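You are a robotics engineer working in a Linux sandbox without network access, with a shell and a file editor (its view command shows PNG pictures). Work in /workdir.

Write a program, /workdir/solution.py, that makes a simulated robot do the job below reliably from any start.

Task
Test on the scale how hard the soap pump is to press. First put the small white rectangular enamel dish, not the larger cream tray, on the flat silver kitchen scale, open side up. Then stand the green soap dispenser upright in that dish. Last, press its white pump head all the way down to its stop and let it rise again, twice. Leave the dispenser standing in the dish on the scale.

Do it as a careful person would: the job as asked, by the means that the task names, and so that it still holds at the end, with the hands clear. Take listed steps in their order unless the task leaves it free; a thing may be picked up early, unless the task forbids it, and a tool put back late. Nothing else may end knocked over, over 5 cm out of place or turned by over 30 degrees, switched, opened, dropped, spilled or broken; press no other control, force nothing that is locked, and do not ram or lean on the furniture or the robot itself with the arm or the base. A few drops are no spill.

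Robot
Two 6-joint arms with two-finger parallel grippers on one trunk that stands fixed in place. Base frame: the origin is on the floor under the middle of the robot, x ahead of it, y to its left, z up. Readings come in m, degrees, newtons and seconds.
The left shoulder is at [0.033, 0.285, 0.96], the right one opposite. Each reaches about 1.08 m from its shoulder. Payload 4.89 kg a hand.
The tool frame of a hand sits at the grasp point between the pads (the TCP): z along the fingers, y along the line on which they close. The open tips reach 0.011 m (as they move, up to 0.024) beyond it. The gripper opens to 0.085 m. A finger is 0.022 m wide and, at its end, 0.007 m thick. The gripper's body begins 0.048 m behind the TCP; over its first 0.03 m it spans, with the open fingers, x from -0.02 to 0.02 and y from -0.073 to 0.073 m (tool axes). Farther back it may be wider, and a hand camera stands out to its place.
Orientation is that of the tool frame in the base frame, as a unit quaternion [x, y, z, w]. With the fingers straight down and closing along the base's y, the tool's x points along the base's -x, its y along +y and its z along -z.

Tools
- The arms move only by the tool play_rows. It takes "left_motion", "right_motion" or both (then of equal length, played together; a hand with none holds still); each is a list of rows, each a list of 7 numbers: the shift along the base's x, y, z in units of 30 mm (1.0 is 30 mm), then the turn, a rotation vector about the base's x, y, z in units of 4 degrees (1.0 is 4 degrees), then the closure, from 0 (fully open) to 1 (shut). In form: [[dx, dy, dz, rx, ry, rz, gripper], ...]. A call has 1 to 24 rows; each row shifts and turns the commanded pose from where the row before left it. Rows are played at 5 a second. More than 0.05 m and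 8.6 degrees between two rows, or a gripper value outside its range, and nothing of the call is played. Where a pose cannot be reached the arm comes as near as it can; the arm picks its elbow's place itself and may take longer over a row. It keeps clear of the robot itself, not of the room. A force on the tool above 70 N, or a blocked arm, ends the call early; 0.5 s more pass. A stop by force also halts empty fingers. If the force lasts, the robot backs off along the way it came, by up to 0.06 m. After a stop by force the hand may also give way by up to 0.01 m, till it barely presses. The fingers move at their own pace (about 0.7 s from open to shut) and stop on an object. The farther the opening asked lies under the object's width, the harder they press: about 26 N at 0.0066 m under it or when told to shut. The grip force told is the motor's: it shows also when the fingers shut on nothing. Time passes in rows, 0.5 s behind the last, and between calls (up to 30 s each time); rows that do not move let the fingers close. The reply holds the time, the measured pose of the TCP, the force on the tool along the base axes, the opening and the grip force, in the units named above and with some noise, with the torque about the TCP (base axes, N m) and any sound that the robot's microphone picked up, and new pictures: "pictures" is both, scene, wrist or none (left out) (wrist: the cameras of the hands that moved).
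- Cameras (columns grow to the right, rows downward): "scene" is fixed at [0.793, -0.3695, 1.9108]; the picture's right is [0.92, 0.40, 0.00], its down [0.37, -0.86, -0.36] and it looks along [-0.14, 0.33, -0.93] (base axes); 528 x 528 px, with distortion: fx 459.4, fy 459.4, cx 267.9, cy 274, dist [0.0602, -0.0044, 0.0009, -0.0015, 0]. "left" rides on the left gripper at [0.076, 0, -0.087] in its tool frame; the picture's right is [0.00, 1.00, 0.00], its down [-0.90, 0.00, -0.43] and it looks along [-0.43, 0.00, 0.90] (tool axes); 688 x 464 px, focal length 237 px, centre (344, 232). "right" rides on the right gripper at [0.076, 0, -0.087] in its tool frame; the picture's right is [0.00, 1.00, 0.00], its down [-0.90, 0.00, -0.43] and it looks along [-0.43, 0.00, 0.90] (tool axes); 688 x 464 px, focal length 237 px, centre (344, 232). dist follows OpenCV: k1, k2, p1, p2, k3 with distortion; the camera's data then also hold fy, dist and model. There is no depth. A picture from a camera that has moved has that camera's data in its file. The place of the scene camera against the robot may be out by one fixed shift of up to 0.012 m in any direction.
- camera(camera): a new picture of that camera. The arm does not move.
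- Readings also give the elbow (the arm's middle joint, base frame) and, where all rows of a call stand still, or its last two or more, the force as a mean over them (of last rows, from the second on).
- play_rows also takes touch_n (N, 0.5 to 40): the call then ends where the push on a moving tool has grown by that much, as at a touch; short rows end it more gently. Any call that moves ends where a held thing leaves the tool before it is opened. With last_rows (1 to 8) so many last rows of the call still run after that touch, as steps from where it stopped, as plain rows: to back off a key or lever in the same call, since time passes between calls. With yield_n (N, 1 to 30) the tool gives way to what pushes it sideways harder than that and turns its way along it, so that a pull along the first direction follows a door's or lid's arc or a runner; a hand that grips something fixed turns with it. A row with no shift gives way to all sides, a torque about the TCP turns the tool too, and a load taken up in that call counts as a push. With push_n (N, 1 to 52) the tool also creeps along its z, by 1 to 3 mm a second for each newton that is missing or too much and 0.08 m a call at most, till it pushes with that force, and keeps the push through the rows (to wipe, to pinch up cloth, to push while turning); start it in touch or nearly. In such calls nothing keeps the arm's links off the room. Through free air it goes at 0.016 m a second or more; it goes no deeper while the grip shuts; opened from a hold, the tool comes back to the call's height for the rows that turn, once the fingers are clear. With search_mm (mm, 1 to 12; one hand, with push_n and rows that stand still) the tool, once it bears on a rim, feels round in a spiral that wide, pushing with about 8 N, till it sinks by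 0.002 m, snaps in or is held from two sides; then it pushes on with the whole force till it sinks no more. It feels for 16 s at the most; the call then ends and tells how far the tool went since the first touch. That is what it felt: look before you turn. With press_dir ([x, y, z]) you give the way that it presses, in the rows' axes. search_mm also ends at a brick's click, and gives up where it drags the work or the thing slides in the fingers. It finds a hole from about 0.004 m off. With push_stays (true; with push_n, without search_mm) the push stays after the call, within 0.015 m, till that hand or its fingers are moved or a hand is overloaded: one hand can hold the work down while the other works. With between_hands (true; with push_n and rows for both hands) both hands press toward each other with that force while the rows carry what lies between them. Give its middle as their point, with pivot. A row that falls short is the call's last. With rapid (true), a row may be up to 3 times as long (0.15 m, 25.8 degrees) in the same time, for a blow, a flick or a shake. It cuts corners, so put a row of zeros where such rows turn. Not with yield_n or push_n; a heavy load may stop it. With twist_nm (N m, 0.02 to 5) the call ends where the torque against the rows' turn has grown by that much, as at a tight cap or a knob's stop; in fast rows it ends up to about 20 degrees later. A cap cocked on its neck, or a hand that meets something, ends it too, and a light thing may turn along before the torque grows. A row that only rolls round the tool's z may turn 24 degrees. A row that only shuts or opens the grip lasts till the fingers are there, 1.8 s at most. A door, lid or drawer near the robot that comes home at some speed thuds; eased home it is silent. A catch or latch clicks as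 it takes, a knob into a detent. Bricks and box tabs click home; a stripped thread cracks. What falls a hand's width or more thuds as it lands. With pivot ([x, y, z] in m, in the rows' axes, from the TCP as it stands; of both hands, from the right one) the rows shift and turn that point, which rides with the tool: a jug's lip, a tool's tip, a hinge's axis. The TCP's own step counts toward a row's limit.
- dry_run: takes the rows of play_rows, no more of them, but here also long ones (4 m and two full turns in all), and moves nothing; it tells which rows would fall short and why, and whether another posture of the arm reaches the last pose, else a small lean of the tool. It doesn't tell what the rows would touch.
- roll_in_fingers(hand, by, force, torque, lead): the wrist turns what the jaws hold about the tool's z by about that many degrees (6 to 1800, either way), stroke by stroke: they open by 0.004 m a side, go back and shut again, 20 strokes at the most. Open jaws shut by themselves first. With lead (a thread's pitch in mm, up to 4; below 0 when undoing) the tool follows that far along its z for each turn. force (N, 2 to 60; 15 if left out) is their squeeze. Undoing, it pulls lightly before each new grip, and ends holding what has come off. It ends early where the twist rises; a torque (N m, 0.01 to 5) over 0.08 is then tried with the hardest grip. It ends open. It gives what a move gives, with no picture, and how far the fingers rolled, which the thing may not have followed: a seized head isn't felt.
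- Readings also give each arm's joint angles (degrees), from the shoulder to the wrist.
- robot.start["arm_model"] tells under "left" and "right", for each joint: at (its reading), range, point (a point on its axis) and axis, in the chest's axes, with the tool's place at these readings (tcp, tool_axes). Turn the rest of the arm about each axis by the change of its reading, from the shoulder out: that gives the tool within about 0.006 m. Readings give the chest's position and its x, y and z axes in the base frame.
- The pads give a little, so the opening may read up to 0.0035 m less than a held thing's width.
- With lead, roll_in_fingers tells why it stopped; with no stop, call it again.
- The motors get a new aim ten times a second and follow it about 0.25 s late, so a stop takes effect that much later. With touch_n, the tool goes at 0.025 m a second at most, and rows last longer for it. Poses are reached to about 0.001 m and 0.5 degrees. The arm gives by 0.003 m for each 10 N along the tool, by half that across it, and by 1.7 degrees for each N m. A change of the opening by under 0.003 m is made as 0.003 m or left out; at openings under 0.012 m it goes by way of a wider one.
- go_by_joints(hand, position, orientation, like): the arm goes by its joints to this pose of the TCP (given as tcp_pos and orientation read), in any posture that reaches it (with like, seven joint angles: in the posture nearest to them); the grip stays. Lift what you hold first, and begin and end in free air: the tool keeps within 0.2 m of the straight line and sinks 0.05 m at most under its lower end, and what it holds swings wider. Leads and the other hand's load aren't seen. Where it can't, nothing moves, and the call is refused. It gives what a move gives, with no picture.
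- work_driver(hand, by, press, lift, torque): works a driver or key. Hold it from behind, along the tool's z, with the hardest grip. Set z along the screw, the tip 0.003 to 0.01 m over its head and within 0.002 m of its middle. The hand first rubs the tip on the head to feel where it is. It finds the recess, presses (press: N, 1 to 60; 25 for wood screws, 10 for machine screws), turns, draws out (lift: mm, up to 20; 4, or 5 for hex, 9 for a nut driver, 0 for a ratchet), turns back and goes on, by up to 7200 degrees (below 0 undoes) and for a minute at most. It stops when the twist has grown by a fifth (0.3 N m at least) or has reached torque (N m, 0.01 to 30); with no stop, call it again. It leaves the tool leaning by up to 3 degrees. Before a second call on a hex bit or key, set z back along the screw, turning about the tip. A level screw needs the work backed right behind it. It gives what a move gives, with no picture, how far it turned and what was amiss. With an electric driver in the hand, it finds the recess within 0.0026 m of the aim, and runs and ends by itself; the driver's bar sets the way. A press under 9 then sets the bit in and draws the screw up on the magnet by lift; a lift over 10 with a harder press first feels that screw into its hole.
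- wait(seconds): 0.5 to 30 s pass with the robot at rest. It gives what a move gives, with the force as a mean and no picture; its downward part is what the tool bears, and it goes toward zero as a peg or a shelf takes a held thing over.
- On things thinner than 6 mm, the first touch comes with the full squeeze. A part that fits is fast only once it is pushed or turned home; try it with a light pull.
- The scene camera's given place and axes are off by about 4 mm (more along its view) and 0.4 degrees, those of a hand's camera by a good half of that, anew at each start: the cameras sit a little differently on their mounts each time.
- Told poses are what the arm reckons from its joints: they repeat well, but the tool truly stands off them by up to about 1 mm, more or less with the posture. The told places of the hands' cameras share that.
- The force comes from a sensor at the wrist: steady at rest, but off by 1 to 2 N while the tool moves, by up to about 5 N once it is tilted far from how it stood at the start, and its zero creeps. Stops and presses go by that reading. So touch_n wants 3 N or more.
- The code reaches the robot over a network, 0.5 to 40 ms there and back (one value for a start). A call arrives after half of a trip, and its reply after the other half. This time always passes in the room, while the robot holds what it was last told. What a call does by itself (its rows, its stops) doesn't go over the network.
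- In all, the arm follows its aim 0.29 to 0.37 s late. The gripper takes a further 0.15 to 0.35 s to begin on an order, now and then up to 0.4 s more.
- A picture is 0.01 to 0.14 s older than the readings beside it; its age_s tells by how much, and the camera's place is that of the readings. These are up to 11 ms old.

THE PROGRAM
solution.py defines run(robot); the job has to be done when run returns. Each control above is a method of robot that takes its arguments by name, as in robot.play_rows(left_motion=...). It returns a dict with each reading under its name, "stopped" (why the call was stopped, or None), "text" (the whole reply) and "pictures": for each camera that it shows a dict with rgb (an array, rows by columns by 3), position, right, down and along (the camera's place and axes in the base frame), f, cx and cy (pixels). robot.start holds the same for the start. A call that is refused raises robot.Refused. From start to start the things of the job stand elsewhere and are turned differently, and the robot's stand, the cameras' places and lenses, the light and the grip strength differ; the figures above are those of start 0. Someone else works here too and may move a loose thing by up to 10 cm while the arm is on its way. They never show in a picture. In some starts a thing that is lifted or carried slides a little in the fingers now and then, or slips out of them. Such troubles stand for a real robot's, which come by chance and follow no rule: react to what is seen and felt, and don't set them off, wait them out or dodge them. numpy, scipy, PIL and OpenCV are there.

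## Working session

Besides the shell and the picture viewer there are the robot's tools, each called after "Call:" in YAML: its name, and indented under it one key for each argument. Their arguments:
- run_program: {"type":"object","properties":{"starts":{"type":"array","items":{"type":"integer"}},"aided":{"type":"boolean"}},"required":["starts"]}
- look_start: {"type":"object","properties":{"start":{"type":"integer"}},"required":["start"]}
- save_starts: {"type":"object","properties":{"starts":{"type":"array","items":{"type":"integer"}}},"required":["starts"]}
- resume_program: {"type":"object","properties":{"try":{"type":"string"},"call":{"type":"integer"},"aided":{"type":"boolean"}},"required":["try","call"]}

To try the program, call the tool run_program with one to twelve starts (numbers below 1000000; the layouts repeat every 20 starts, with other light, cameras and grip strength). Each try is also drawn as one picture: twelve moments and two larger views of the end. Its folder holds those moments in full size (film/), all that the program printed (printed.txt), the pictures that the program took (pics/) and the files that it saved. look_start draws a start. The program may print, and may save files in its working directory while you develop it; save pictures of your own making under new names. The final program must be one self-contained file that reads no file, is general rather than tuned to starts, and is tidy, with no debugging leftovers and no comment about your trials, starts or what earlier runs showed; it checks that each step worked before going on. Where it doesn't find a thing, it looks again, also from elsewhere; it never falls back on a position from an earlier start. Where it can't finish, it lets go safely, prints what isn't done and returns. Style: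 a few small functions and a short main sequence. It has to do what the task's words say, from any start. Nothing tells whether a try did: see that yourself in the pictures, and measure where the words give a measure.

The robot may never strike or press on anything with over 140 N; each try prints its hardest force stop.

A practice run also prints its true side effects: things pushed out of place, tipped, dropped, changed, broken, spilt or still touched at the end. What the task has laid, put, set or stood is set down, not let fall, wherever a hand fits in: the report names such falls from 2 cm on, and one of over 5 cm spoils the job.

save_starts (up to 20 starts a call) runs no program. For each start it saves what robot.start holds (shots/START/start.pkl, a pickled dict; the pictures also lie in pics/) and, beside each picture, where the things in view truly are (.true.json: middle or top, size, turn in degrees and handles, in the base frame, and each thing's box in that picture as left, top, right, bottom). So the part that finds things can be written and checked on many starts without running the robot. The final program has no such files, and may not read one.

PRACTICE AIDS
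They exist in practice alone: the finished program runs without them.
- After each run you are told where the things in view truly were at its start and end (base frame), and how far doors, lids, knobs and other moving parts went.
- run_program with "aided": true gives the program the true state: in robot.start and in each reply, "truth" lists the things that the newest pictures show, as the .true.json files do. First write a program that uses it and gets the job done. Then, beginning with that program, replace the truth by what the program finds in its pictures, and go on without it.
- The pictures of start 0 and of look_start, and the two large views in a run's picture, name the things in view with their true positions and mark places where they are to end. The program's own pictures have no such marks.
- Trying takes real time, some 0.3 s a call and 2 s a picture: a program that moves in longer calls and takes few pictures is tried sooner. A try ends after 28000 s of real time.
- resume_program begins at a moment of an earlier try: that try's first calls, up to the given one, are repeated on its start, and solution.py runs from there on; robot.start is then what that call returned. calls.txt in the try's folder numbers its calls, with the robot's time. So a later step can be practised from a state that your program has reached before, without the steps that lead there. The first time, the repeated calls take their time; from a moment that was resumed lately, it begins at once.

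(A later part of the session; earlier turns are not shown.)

View /workdir/runs/035_start307/film.png

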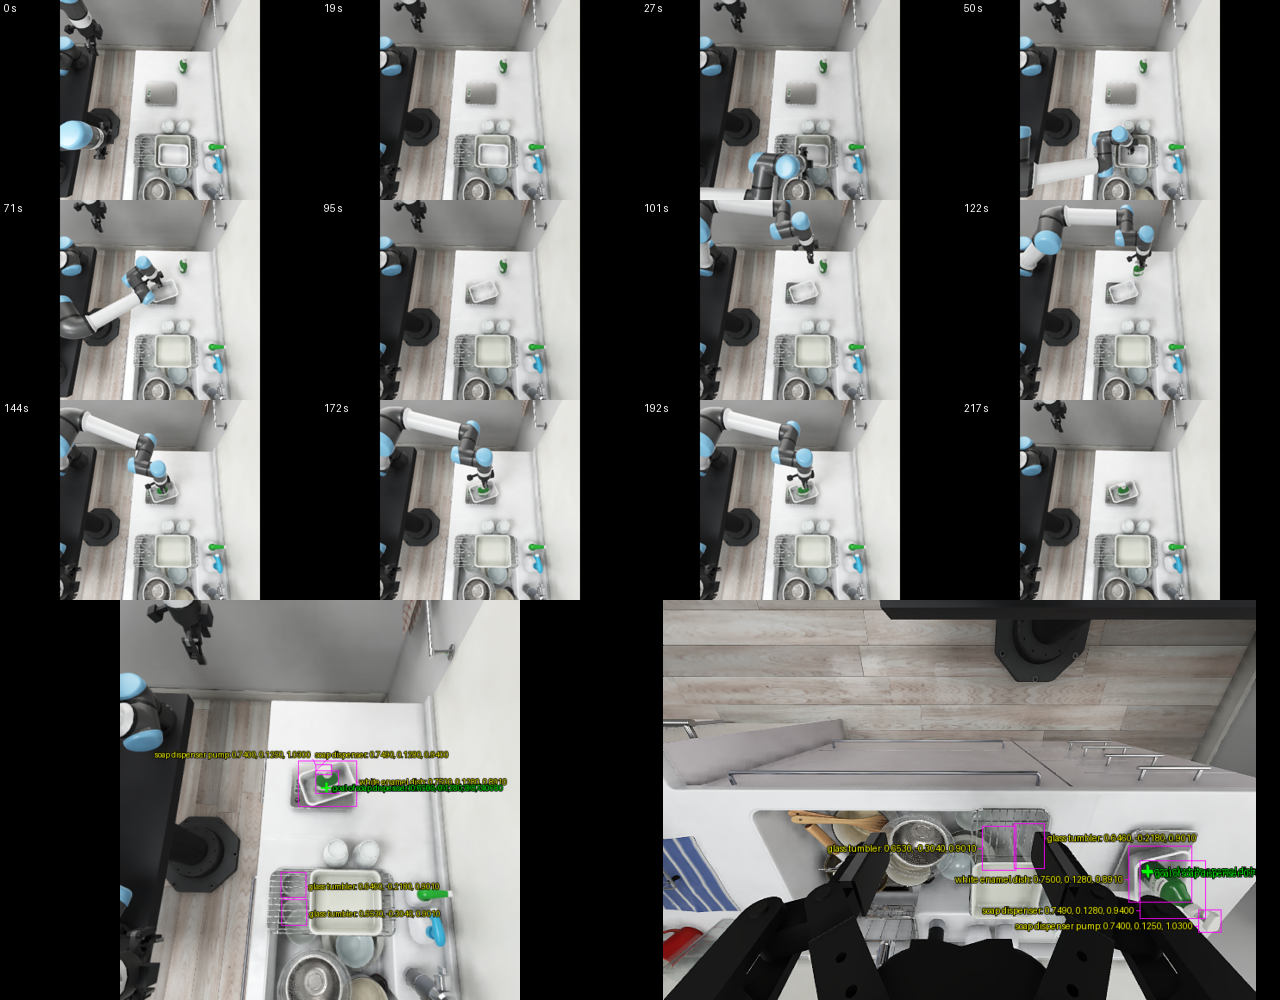

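View /workdir/runs/035_start308/film.png

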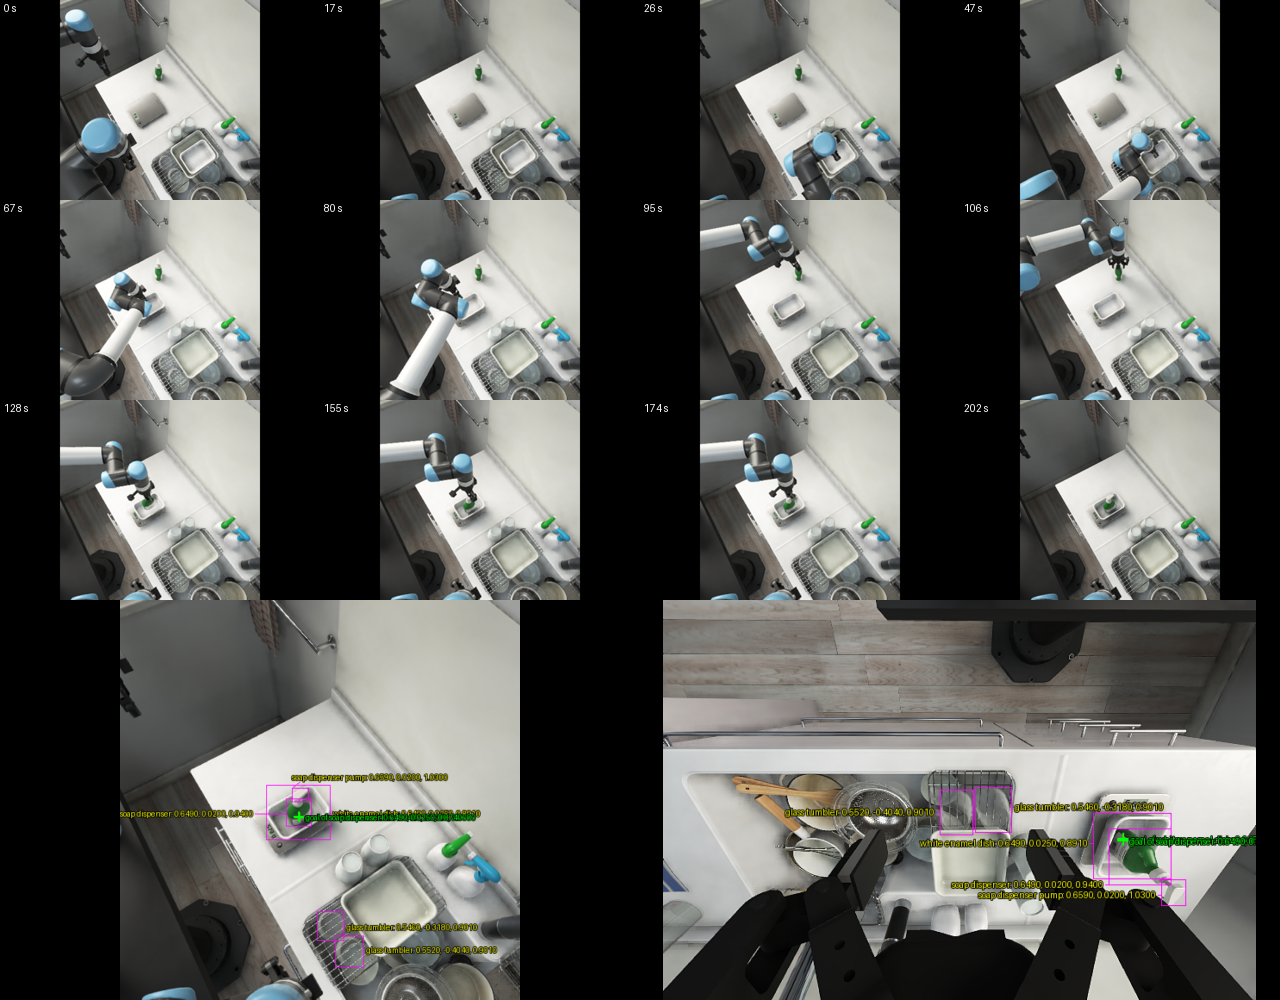

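Call:
run_program:
  starts: [310,311,312,313,314,315,316,317,318,319]

```text
start 310: the program ran to its end; ended at 251 s after 118 calls; force stops 0; side effects: none; picture: runs/036_start310/film.png
truly, at the start (base frame, m): white enamel dish middle [0.77, -0.293, 0.883], turned -91.0 degrees; kitchen scale pan top [0.698, 0.13, 0.868], turned -90.0 degrees; soap dispenser middle [0.857, 0.246, 0.918], turned 36.0 degrees; soap dispenser pump middle [0.849, 0.24, 1.008], slid to -0.0 (shut 0.0, open 0.013); glass tumbler middle [0.596, -0.218, 0.901], turned -90.0 degrees; kitchen scale tare button middle [0.594, 0.075, 0.869], slid to -0.0 (shut 0.0, open 0.002); kitchen scale middle [0.68, 0.13, 0.859], turned -90.0 degrees; glass tumbler middle [0.602, -0.304, 0.901], turned -90.0 degrees
truly, at the end (base frame, m): white enamel dish middle [0.699, 0.125, 0.891], turned -89.0 degrees; kitchen scale pan top [0.698, 0.13, 0.868], turned -90.0 degrees; soap dispenser middle [0.702, 0.122, 0.94], turned 7.0 degrees; soap dispenser pump middle [0.692, 0.121, 1.03], slid to -0.0 (shut 0.0, open 0.013); glass tumbler middle [0.602, -0.304, 0.901], turned -90.0 degrees; glass tumbler middle [0.596, -0.218, 0.901], turned -90.0 degrees
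truly, parts that move: soap dispenser pump slides from 0 (shut) to 13 (open) mm: -0 at the start, -0 to 13 on the way, -0 at the end; kitchen scale tare button slides from 0 (shut) to 2 (open) mm: -0 at the start, -0 to -0 on the way, -0 at the end; top linen unit drawer slides from 0 (shut) to 495 (open) mm: 0 at the start, 0 to 0 on the way, 0 at the end; blue spray trigger turns from 0 (shut) to 20 (open) degrees: -0 at the start, -0 to -0 on the way, -0 at the end; tap spout turns from 0 (shut) to -55 (open) degrees: 0 at the start, 0 to 0 on the way, 0 at the end; tap lever turns from 0 (shut) to 50 (open) degrees: 0 at the start, 0 to 0 on the way, 0 at the end; water heat dial turns from 0 (shut) to 120 (open) degrees: 0 at the start, 0 to 0 on the way, 0 at the end; pure water key slides from 0 (shut) to 3 (open) mm: -0 at the start, -0 to -0 on the way, -0 at the end
Setback in standing the dispenser in the dish: the dispenser slid in the fingers.
Done. The pump reached its stop at no more than 16 N.

start 311: the program ran to its end; ended at 206 s after 92 calls; force stops 0; side effects: none; picture: runs/036_start311/film.png
truly, at the start (base frame, m): white enamel dish middle [0.82, -0.393, 0.883], turned -91.0 degrees; kitchen scale pan top [0.748, 0.03, 0.868], turned -90.0 degrees; soap dispenser middle [0.715, 0.342, 0.918], turned 57.0 degrees; soap dispenser pump middle [0.71, 0.334, 1.008], slid to -0.0 (shut 0.0, open 0.013)
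truly, at the end (base frame, m): white enamel dish middle [0.749, 0.024, 0.891], turned -90.0 degrees; kitchen scale pan top [0.748, 0.03, 0.868], turned -90.0 degrees; soap dispenser middle [0.746, 0.026, 0.94], turned 5.0 degrees; soap dispenser pump middle [0.737, 0.026, 1.03], slid to -0.0 (shut 0.0, open 0.013); glass tumbler middle [0.653, -0.404, 0.901], turned -90.0 degrees; glass tumbler middle [0.646, -0.318, 0.901], turned -90.0 degrees
truly, parts that move: soap dispenser pump slides from 0 (shut) to 13 (open) mm: -0 at the start, -0 to 13 on the way, -0 at the end; kitchen scale tare button slides from 0 (shut) to 2 (open) mm: -0 at the start, -0 to -0 on the way, -0 at the end; top linen unit drawer slides from 0 (shut) to 495 (open) mm: 0 at the start, 0 to 0 on the way, 0 at the end; tap spout turns from 0 (shut) to -55 (open) degrees: 0 at the start, 0 to 0 on the way, 0 at the end; blue spray trigger turns from 0 (shut) to 20 (open) degrees: -0 at the start, -0 to -0 on the way, -0 at the end; green spray trigger turns from 0 (shut) to 20 (open) degrees: -0 at the start, -0 to -0 on the way, -0 at the end; tap lever turns from 0 (shut) to 50 (open) degrees: 0 at the start, 0 to 0 on the way, 0 at the end; water heat dial turns from 0 (shut) to 120 (open) degrees: 0 at the start, 0 to 0 on the way, 0 at the end
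Done. The pump reached its stop at no more than 20 N.

start 312: the program ran to its end; ended at 206 s after 94 calls; force stops 0; side effects: none; picture: runs/036_start312/film.png
truly, at the start (base frame, m): white enamel dish middle [0.77, -0.343, 0.883], turned -91.0 degrees; kitchen scale pan top [0.698, 0.08, 0.868], turned -90.0 degrees; soap dispenser middle [0.767, 0.403, 0.918], turned -71.0 degrees; soap dispenser pump middle [0.764, 0.412, 1.008], slid to -0.0 (shut 0.0, open 0.013); glass tumbler middle [0.596, -0.268, 0.901], turned -90.0 degrees; glass tumbler middle [0.603, -0.354, 0.901], turned -90.0 degrees; kitchen scale tare button middle [0.594, 0.025, 0.869], slid to -0.0 (shut 0.0, open 0.002); tall white cup middle [0.736, -0.165, 0.909], turned -90.0 degrees; kitchen scale middle [0.68, 0.08, 0.859], turned -90.0 degrees
truly, at the end (base frame, m): white enamel dish middle [0.7, 0.078, 0.891], turned -90.0 degrees; kitchen scale pan top [0.698, 0.08, 0.868], turned -90.0 degrees; soap dispenser middle [0.696, 0.077, 0.94], turned -2.0 degrees; soap dispenser pump middle [0.686, 0.077, 1.03], slid to -0.0 (shut 0.0, open 0.013); glass tumbler middle [0.603, -0.354, 0.901], turned -90.0 degrees; glass tumbler middle [0.596, -0.268, 0.901], turned -90.0 degrees
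truly, parts that move: soap dispenser pump slides from 0 (shut) to 13 (open) mm: -0 at the start, -0 to 13 on the way, -0 at the end; kitchen scale tare button slides from 0 (shut) to 2 (open) mm: -0 at the start, -0 to -0 on the way, -0 at the end; top linen unit drawer slides from 0 (shut) to 495 (open) mm: 0 at the start, 0 to 0 on the way, 0 at the end; tap spout turns from 0 (shut) to -55 (open) degrees: 0 at the start, 0 to 0 on the way, 0 at the end; water heat dial turns from 0 (shut) to 120 (open) degrees: 0 at the start, 0 to 0 on the way, 0 at the end; blue spray trigger turns from 0 (shut) to 20 (open) degrees: -0 at the start, -0 to -0 on the way, -0 at the end; tap lever turns from 0 (shut) to 50 (open) degrees: 0 at the start, 0 to 0 on the way, 0 at the end; green spray trigger turns from 0 (shut) to 20 (open) degrees: -0 at the start, -0 to -0 on the way, -0 at the end
Done. The pump reached its stop at no more than 16 N.

start 313: the program ran to its end; ended at 207 s after 103 calls; force stops 0; side effects: none; picture: runs/036_start313/film.png
truly, at the start (base frame, m): white enamel dish middle [0.72, -0.343, 0.883], turned -91.0 degrees; kitchen scale pan top [0.648, 0.08, 0.868], turned -90.0 degrees; soap dispenser middle [0.496, 0.352, 0.918], turned 129.0 degrees; soap dispenser pump middle [0.502, 0.344, 1.008], slid to -0.0 (shut 0.0, open 0.013); glass tumbler middle [0.546, -0.268, 0.901], turned -90.0 degrees
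truly, at the end (base frame, m): white enamel dish middle [0.649, 0.08, 0.891], turned -90.0 degrees; kitchen scale pan top [0.648, 0.08, 0.868], turned -90.0 degrees; soap dispenser middle [0.651, 0.087, 0.94], turned 173.0 degrees; soap dispenser pump middle [0.661, 0.085, 1.03], slid to -0.0 (shut 0.0, open 0.013); glass tumbler middle [0.552, -0.354, 0.901], turned -90.0 degrees; glass tumbler middle [0.546, -0.268, 0.901], turned -90.0 degrees; tap spout middle [0.81, -0.576, 1.194], turned to 0.0 degrees (shut 0.0, open -55.0)
truly, parts that move: soap dispenser pump slides from 0 (shut) to 13 (open) mm: -0 at the start, -0 to 13 on the way, -0 at the end; tap spout turns from 0 (shut) to -55 (open) degrees: 0 at the start, 0 to 0 on the way, 0 at the end; kitchen scale tare button slides from 0 (shut) to 2 (open) mm: -0 at the start, -0 to -0 on the way, -0 at the end; top linen unit drawer slides from 0 (shut) to 495 (open) mm: 0 at the start, 0 to 0 on the way, 0 at the end; blue spray trigger turns from 0 (shut) to 20 (open) degrees: -0 at the start, -0 to -0 on the way, -0 at the end; tap lever turns from 0 (shut) to 50 (open) degrees: 0 at the start, 0 to 0 on the way, 0 at the end; water heat dial turns from 0 (shut) to 120 (open) degrees: 0 at the start, 0 to 0 on the way, 0 at the end; rinse water key slides from 0 (shut) to 3 (open) mm: -0 at the start, -0 to -0 on the way, -0 at the end
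Done. The pump reached its stop at no more than 16 N.

start 314: the program ran to its end; ended at 204 s after 111 calls; force stops 0; side effects: none; picture: runs/036_start314/film.png
truly, at the start (base frame, m): white enamel dish middle [0.77, -0.393, 0.883], turned -91.0 degrees; kitchen scale pan top [0.698, 0.03, 0.868], turned -90.0 degrees; soap dispenser middle [0.538, 0.291, 0.918], turned -39.0 degrees; soap dispenser pump middle [0.53, 0.297, 1.008], slid to -0.0 (shut 0.0, open 0.013); glass tumbler middle [0.596, -0.318, 0.901], turned -90.0 degrees; glass tumbler middle [0.602, -0.404, 0.901], turned -90.0 degrees; tall white cup middle [0.736, -0.215, 0.909], turned -90.0 degrees; kitchen scale tare button middle [0.594, -0.025, 0.869], slid to -0.0 (shut 0.0, open 0.002); tall white cup middle [0.836, -0.215, 0.909], turned -90.0 degrees; wire draining rack middle [0.723, -0.37, 0.853], turned -90.0 degrees
truly, at the end (base frame, m): white enamel dish middle [0.699, 0.029, 0.891], turned -90.0 degrees; kitchen scale pan top [0.698, 0.03, 0.868], turned -90.0 degrees; soap dispenser middle [0.692, 0.028, 0.94], turned -8.0 degrees; soap dispenser pump middle [0.683, 0.029, 1.03], slid to -0.0 (shut 0.0, open 0.013); glass tumbler middle [0.602, -0.404, 0.901], turned -90.0 degrees; glass tumbler middle [0.596, -0.318, 0.901], turned -90.0 degrees
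truly, parts that move: soap dispenser pump slides from 0 (shut) to 13 (open) mm: -0 at the start, -0 to 13 on the way, -0 at the end; kitchen scale tare button slides from 0 (shut) to 2 (open) mm: -0 at the start, -0 to -0 on the way, -0 at the end; top linen unit drawer slides from 0 (shut) to 495 (open) mm: 0 at the start, 0 to 0 on the way, 0 at the end; blue spray trigger turns from 0 (shut) to 20 (open) degrees: -0 at the start, -0 to -0 on the way, -0 at the end; pure water key slides from 0 (shut) to 3 (open) mm: -0 at the start, -0 to -0 on the way, -0 at the end; tap lever turns from 0 (shut) to 50 (open) degrees: 0 at the start, 0 to 0 on the way, 0 at the end; tap spout turns from 0 (shut) to -55 (open) degrees: 0 at the start, 0 to 0 on the way, 0 at the end; water heat dial turns from 0 (shut) to 120 (open) degrees: 0 at the start, 0 to 0 on the way, 0 at the end
Done. The pump reached its stop at no more than 16 N.

start 315: the program ran to its end; ended at 207 s after 94 calls; force stops 0; side effects: none; picture: runs/036_start315/film.png
truly, at the start (base frame, m): white enamel dish middle [0.72, -0.343, 0.883], turned -91.0 degrees; kitchen scale pan top [0.648, 0.08, 0.868], turned -90.0 degrees; soap dispenser middle [0.487, 0.359, 0.918], turned 54.0 degrees; soap dispenser pump middle [0.481, 0.351, 1.008], slid to -0.0 (shut 0.0, open 0.013); kitchen scale middle [0.63, 0.08, 0.859], turned -90.0 degrees; kitchen scale tare button middle [0.544, 0.025, 0.869], slid to -0.0 (shut 0.0, open 0.002); glass tumbler middle [0.546, -0.268, 0.901], turned -90.0 degrees
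truly, at the end (base frame, m): white enamel dish middle [0.649, 0.076, 0.891], turned -90.0 degrees; kitchen scale pan top [0.648, 0.08, 0.868], turned -90.0 degrees; soap dispenser middle [0.649, 0.074, 0.94], turned 6.0 degrees; soap dispenser pump middle [0.639, 0.072, 1.03], slid to -0.0 (shut 0.0, open 0.013); glass tumbler middle [0.553, -0.354, 0.901], turned -90.0 degrees; glass tumbler middle [0.546, -0.268, 0.901], turned -90.0 degrees; tap spout middle [0.81, -0.576, 1.194], turned to 0.0 degrees (shut 0.0, open -55.0)
truly, parts that move: soap dispenser pump slides from 0 (shut) to 13 (open) mm: -0 at the start, -0 to 13 on the way, -0 at the end; kitchen scale tare button slides from 0 (shut) to 2 (open) mm: -0 at the start, -0 to -0 on the way, -0 at the end; top linen unit drawer slides from 0 (shut) to 495 (open) mm: 0 at the start, 0 to 0 on the way, 0 at the end; water heat dial turns from 0 (shut) to 120 (open) degrees: 0 at the start, 0 to 0 on the way, 0 at the end; blue spray trigger turns from 0 (shut) to 20 (open) degrees: -0 at the start, -0 to -0 on the way, -0 at the end; tap spout turns from 0 (shut) to -55 (open) degrees: 0 at the start, 0 to 0 on the way, 0 at the end; tap lever turns from 0 (shut) to 50 (open) degrees: 0 at the start, 0 to 0 on the way, 0 at the end; warm water key slides from 0 (shut) to 3 (open) mm: -0 at the start, -0 to -0 on the way, -0 at the end
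Done. The pump reached its stop at no more than 20 N.

start 316: the program ran to its end; ended at 201 s after 94 calls; force stops 0; side effects: none; picture: runs/036_start316/film.png
truly, at the start (base frame, m): white enamel dish middle [0.82, -0.293, 0.883], turned -91.0 degrees; kitchen scale pan top [0.748, 0.13, 0.868], turned -90.0 degrees; soap dispenser middle [0.738, 0.354, 0.918], turned -25.0 degrees; soap dispenser pump middle [0.729, 0.358, 1.008], slid to -0.0 (shut 0.0, open 0.013); glass tumbler middle [0.646, -0.218, 0.901], turned -90.0 degrees; glass tumbler middle [0.652, -0.304, 0.901], turned -90.0 degrees; kitchen scale tare button middle [0.644, 0.075, 0.869], slid to -0.0 (shut 0.0, open 0.002); tall white cup middle [0.786, -0.115, 0.909], turned -90.0 degrees
truly, at the end (base frame, m): white enamel dish middle [0.749, 0.131, 0.891], turned -70.0 degrees; kitchen scale pan top [0.748, 0.13, 0.868], turned -90.0 degrees; soap dispenser middle [0.75, 0.131, 0.94], turned 12.0 degrees; soap dispenser pump middle [0.74, 0.129, 1.03], slid to -0.0 (shut 0.0, open 0.013); glass tumbler middle [0.652, -0.304, 0.901], turned -90.0 degrees; glass tumbler middle [0.646, -0.218, 0.901], turned -90.0 degrees
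truly, parts that move: soap dispenser pump slides from 0 (shut) to 13 (open) mm: -0 at the start, -0 to 13 on the way, -0 at the end; kitchen scale tare button slides from 0 (shut) to 2 (open) mm: -0 at the start, -0 to -0 on the way, -0 at the end; top linen unit drawer slides from 0 (shut) to 495 (open) mm: 0 at the start, 0 to 0 on the way, 0 at the end; tap spout turns from 0 (shut) to -55 (open) degrees: 0 at the start, 0 to 0 on the way, 0 at the end; water heat dial turns from 0 (shut) to 120 (open) degrees: 0 at the start, 0 to 0 on the way, 0 at the end; blue spray trigger turns from 0 (shut) to 20 (open) degrees: -0 at the start, -0 to -0 on the way, -0 at the end; tap lever turns from 0 (shut) to 50 (open) degrees: 0 at the start, 0 to 0 on the way, 0 at the end; rinse water key slides from 0 (shut) to 3 (open) mm: -0 at the start, -0 to -0 on the way, -0 at the end
Done. The pump reached its stop at no more than 16 N.

start 317: the program ran to its end; ended at 205 s after 92 calls; force stops 0; side effects: none; picture: runs/036_start317/film.png
truly, at the start (base frame, m): white enamel dish middle [0.82, -0.393, 0.883], turned -91.0 degrees; kitchen scale pan top [0.748, 0.03, 0.868], turned -90.0 degrees; soap dispenser middle [0.758, 0.203, 0.918], turned 24.0 degrees; soap dispenser pump middle [0.749, 0.199, 1.008], slid to -0.0 (shut 0.0, open 0.013); glass tumbler middle [0.646, -0.318, 0.901], turned -90.0 degrees; glass tumbler middle [0.652, -0.404, 0.901], turned -90.0 degrees; tall white cup middle [0.786, -0.215, 0.909], turned -90.0 degrees
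truly, at the end (base frame, m): white enamel dish middle [0.749, 0.027, 0.891], turned -90.0 degrees; kitchen scale pan top [0.748, 0.03, 0.868], turned -90.0 degrees; soap dispenser middle [0.754, 0.022, 0.94], turned 3.0 degrees; soap dispenser pump middle [0.744, 0.022, 1.03], slid to -0.0 (shut 0.0, open 0.013); glass tumbler middle [0.652, -0.404, 0.901], turned -90.0 degrees; glass tumbler middle [0.646, -0.318, 0.901], turned -90.0 degrees
truly, parts that move: soap dispenser pump slides from 0 (shut) to 13 (open) mm: -0 at the start, -0 to 13 on the way, -0 at the end; kitchen scale tare button slides from 0 (shut) to 2 (open) mm: -0 at the start, -0 to -0 on the way, -0 at the end; top linen unit drawer slides from 0 (shut) to 495 (open) mm: 0 at the start, 0 to 0 on the way, 0 at the end; water heat dial turns from 0 (shut) to 120 (open) degrees: 0 at the start, 0 to 0 on the way, 0 at the end; blue spray trigger turns from 0 (shut) to 20 (open) degrees: -0 at the start, -0 to -0 on the way, -0 at the end; warm water key slides from 0 (shut) to 3 (open) mm: -0 at the start, -0 to -0 on the way, -0 at the end; tap spout turns from 0 (shut) to -55 (open) degrees: 0 at the start, 0 to 0 on the way, 0 at the end; tap lever turns from 0 (shut) to 50 (open) degrees: 0 at the start, 0 to 0 on the way, 0 at the end
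Done. The pump reached its stop at no more than 20 N.

start 318: the program ran to its end; ended at 199 s after 97 calls; force stops 0; side effects: none; picture: runs/036_start318/film.png
truly, at the start (base frame, m): white enamel dish middle [0.72, -0.343, 0.883], turned -91.0 degrees; kitchen scale pan top [0.648, 0.08, 0.868], turned -90.0 degrees; soap dispenser middle [0.783, 0.385, 0.918], turned 6.0 degrees; soap dispenser pump middle [0.773, 0.384, 1.008], slid to -0.0 (shut 0.0, open 0.013); glass tumbler middle [0.546, -0.268, 0.901], turned -90.0 degrees; kitchen scale middle [0.63, 0.08, 0.859], turned -90.0 degrees; kitchen scale tare button middle [0.544, 0.025, 0.869], slid to -0.0 (shut 0.0, open 0.002); glass tumbler middle [0.552, -0.354, 0.901], turned -90.0 degrees; tall white cup middle [0.686, -0.165, 0.909], turned -90.0 degrees
truly, at the end (base frame, m): white enamel dish middle [0.649, 0.077, 0.891], turned -90.0 degrees; kitchen scale pan top [0.648, 0.08, 0.868], turned -90.0 degrees; soap dispenser middle [0.65, 0.076, 0.94], turned 0.0 degrees; soap dispenser pump middle [0.64, 0.076, 1.03], slid to -0.0 (shut 0.0, open 0.013); glass tumbler middle [0.552, -0.354, 0.901], turned -90.0 degrees; glass tumbler middle [0.546, -0.268, 0.901], turned -90.0 degrees; tap spout middle [0.81, -0.576, 1.194], turned to 0.0 degrees (shut 0.0, open -55.0)
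truly, parts that move: soap dispenser pump slides from 0 (shut) to 13 (open) mm: -0 at the start, -0 to 13 on the way, -0 at the end; kitchen scale tare button slides from 0 (shut) to 2 (open) mm: -0 at the start, -0 to -0 on the way, -0 at the end; tap spout turns from 0 (shut) to -55 (open) degrees: 0 at the start, 0 to 0 on the way, 0 at the end; top linen unit drawer slides from 0 (shut) to 495 (open) mm: 0 at the start, 0 to 0 on the way, 0 at the end; water heat dial turns from 0 (shut) to 120 (open) degrees: 0 at the start, 0 to 0 on the way, 0 at the end; blue spray trigger turns from 0 (shut) to 20 (open) degrees: -0 at the start, -0 to -0 on the way, -0 at the end; pure water key slides from 0 (shut) to 3 (open) mm: -0 at the start, -0 to -0 on the way, -0 at the end; tap lever turns from 0 (shut) to 50 (open) degrees: 0 at the start, 0 to 0 on the way, 0 at the end
Done. The pump reached its stop at no more than 16 N.

start 319: the program ran to its end; ended at 601 s after 285 calls; force stops 0; side effects: none; picture: runs/036_start319/film.png
truly, at the start (base frame, m): white enamel dish middle [0.77, -0.343, 0.883], turned -91.0 degrees; kitchen scale pan top [0.698, 0.08, 0.868], turned -90.0 degrees; soap dispenser middle [0.615, 0.314, 0.918], turned -133.0 degrees; soap dispenser pump middle [0.622, 0.321, 1.008], slid to -0.0 (shut 0.0, open 0.013); glass tumbler middle [0.596, -0.268, 0.901], turned -90.0 degrees; glass tumbler middle [0.602, -0.354, 0.901], turned -90.0 degrees; tall white cup middle [0.736, -0.165, 0.909], turned -90.0 degrees; kitchen scale tare button middle [0.594, 0.025, 0.869], slid to -0.0 (shut 0.0, open 0.002); wire draining rack middle [0.723, -0.32, 0.853], turned -90.0 degrees; tall white cup middle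 [0.836, -0.165, 0.909], turned -90.0 degrees; cream enamel tray middle [0.767, -0.318, 0.877], turned -89.0 degrees
truly, at the end (base frame, m): white enamel dish middle [0.7, 0.076, 0.891], turned -90.0 degrees; kitchen scale pan top [0.698, 0.08, 0.868], turned -90.0 degrees; soap dispenser middle [0.701, 0.068, 0.94], turned 180.0 degrees; soap dispenser pump middle [0.711, 0.068, 1.03], slid to -0.0 (shut 0.0, open 0.013); glass tumbler middle [0.602, -0.354, 0.901], turned -90.0 degrees; glass tumbler middle [0.596, -0.268, 0.901], turned -90.0 degrees
truly, parts that move: soap dispenser pump slides from 0 (shut) to 13 (open) mm: -0 at the start, -0 to 13 on the way, -0 at the end; kitchen scale tare button slides from 0 (shut) to 2 (open) mm: -0 at the start, -0 to -0 on the way, -0 at the end; top linen unit drawer slides from 0 (shut) to 495 (open) mm: 0 at the start, 0 to 0 on the way, 0 at the end; water heat dial turns from 0 (shut) to 120 (open) degrees: 0 at the start, 0 to 0 on the way, 0 at the end; blue spray trigger turns from 0 (shut) to 20 (open) degrees: -0 at the start, -0 to -0 on the way, -0 at the end; tap spout turns from 0 (shut) to -55 (open) degrees: 0 at the start, 0 to 0 on the way, 0 at the end; tap lever turns from 0 (shut) to 50 (open) degrees: 0 at the start, 0 to 0 on the way, 0 at the end; rinse water key slides from 0 (shut) to 3 (open) mm: -0 at the start, -0 to -0 on the way, -0 at the end
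Setback in standing the dispenser in the dish: the dispenser slipped out of the fingers.
Setback in standing the dispenser in the dish: the dispenser had fallen over and was stood up again.
Setback in standing the dispenser in the dish: the dispenser slipped out of the fingers.
Setback in putting the dish on the scale: the dispenser slipped out of the fingers.
Setback in standing the dispenser in the dish: the dispenser had fallen over and was stood up again.
Done. The pump reached its stop at no more than 16 N.
```

View /workdir/runs/036_start319/film.png

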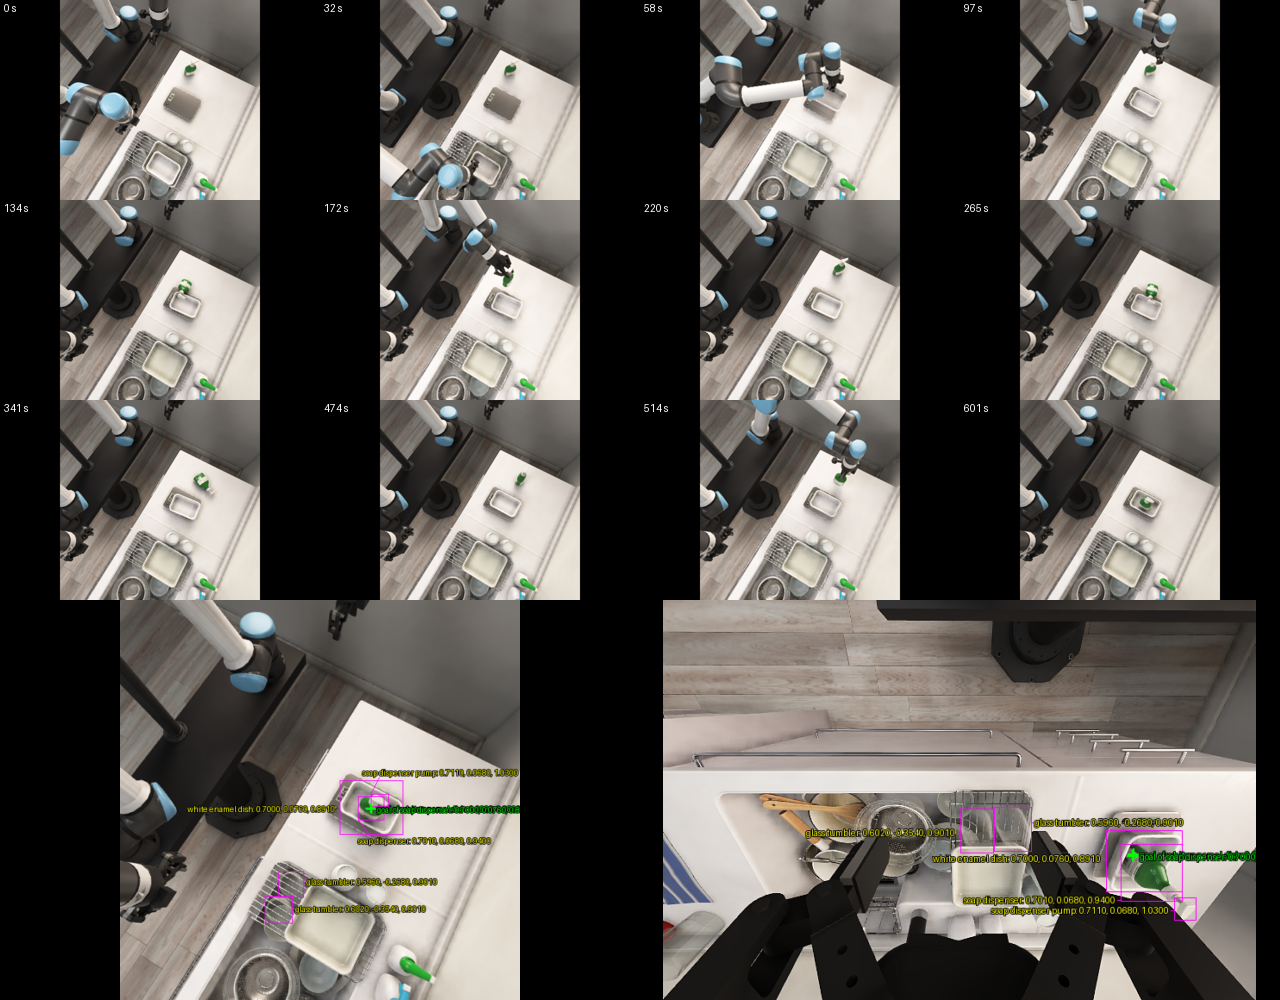

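View /workdir/runs/036_start310/film.png

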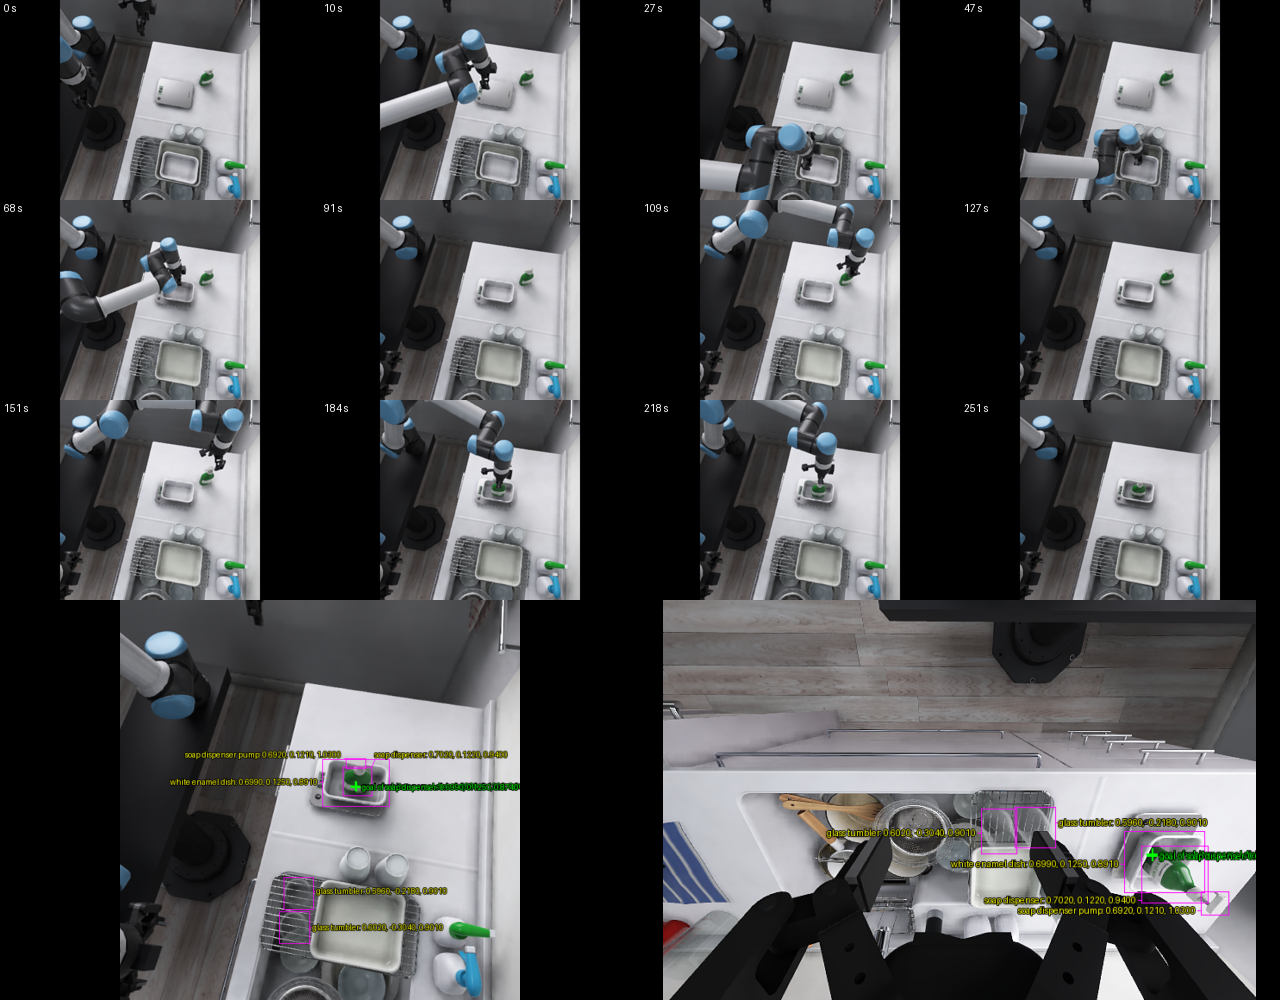

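```bash
cd /workdir; grep -n push_n runs/036_start311/calls.txt | cut -c1-400 | head -8; echo; tail -32 runs/036_start311/calls.txt | cut -c1-200; md5sum solution.py runs/036_start319/solution.py runs/035_start300/solution.py
```

```text
61 142.5 s play_rows
62 144.4 s play_rows
63 144.4 s camera
64 146.4 s play_rows
65 146.4 s camera
66 153.6 s play_rows
67 153.6 s camera
68 156.2 s play_rows
69 157.9 s play_rows
70 160.3 s play_rows
71 162.6 s play_rows
72 164.9 s play_rows
73 167.2 s play_rows
74 169.5 s play_rows
75 171.3 s play_rows
76 173.0 s play_rows
77 175.1 s play_rows
78 176.8 s play_rows
79 176.8 s camera
80 178.6 s play_rows
81 180.8 s play_rows
82 183.1 s play_rows
83 185.4 s play_rows
84 187.7 s play_rows
85 189.5 s play_rows
86 191.2 s play_rows
87 193.3 s play_rows
88 195.2 s play_rows
89 195.2 s camera
90 197.2 s play_rows
91 197.2 s camera
92 205.6 s play_rows
fe51261de7580a57811b293accb4dda2  solution.py
fe51261de7580a57811b293accb4dda2  runs/036_start319/solution.py
fe51261de7580a57811b293accb4dda2  runs/035_start300/solution.py
```

```bash
cd /workdir; diff <(sed -n '/^def press_pump/,/return force/p' solution.py) <(sed -n '/^def press_pump/,/return force/p' runs/031_start110/solution.py) && echo "press_pump identical"; for d in runs/031_start1* runs/034_start63; do echo -n "$(basename $d): "; grep push_n $d/log.txt | sed -E "s/.*, ([0-9]+)\] F.*'push_n': ([0-9]+).*/\2N:\1/" | tr '\n' ' '; echo; done
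```

```text
press_pump identical
031_start110: 12N:1052 16N:1048 20N:1047 24N:1047 12N:1052 16N:1047 20N:1047 
031_start111: 12N:1052 16N:1048 20N:1047 24N:1047 12N:1052 16N:1048 20N:1047 
031_start112: 12N:1052 16N:1048 20N:1048 24N:1047 12N:1052 16N:1048 20N:1048 24N:1047 
031_start113: 12N:1052 16N:1048 20N:1048 12N:1052 16N:1048 20N:1047 24N:1047 
031_start114: 12N:1052 16N:1047 20N:1047 12N:1052 16N:1048 20N:1047 24N:1047 
031_start115: 12N:1052 16N:1048 20N:1047 24N:1047 12N:1051 16N:1048 20N:1047 24N:1047 
031_start116: 12N:1050 16N:1046 20N:1046 12N:1050 16N:1046 20N:1046 
031_start117: 12N:1052 16N:1048 20N:1048 12N:1052 16N:1048 20N:1048 
031_start118: 12N:1052 16N:1048 20N:1047 24N:1047 12N:1051 16N:1047 20N:1047 
031_start119: 12N:1052 16N:1047 20N:1047 12N:1052 16N:1048 20N:1047 24N:1047 
031_start120: 12N:1052 16N:1048 20N:1047 24N:1047 12N:1052 16N:1048 20N:1047 
031_start121: 12N:1053 16N:1049 20N:1047 24N:1047 12N:1053 16N:1048 20N:1047 24N:1047 
034_start63: 12N:1050 16N:1047 20N:1047 12N:1050 16N:1047 20N:1046 
```

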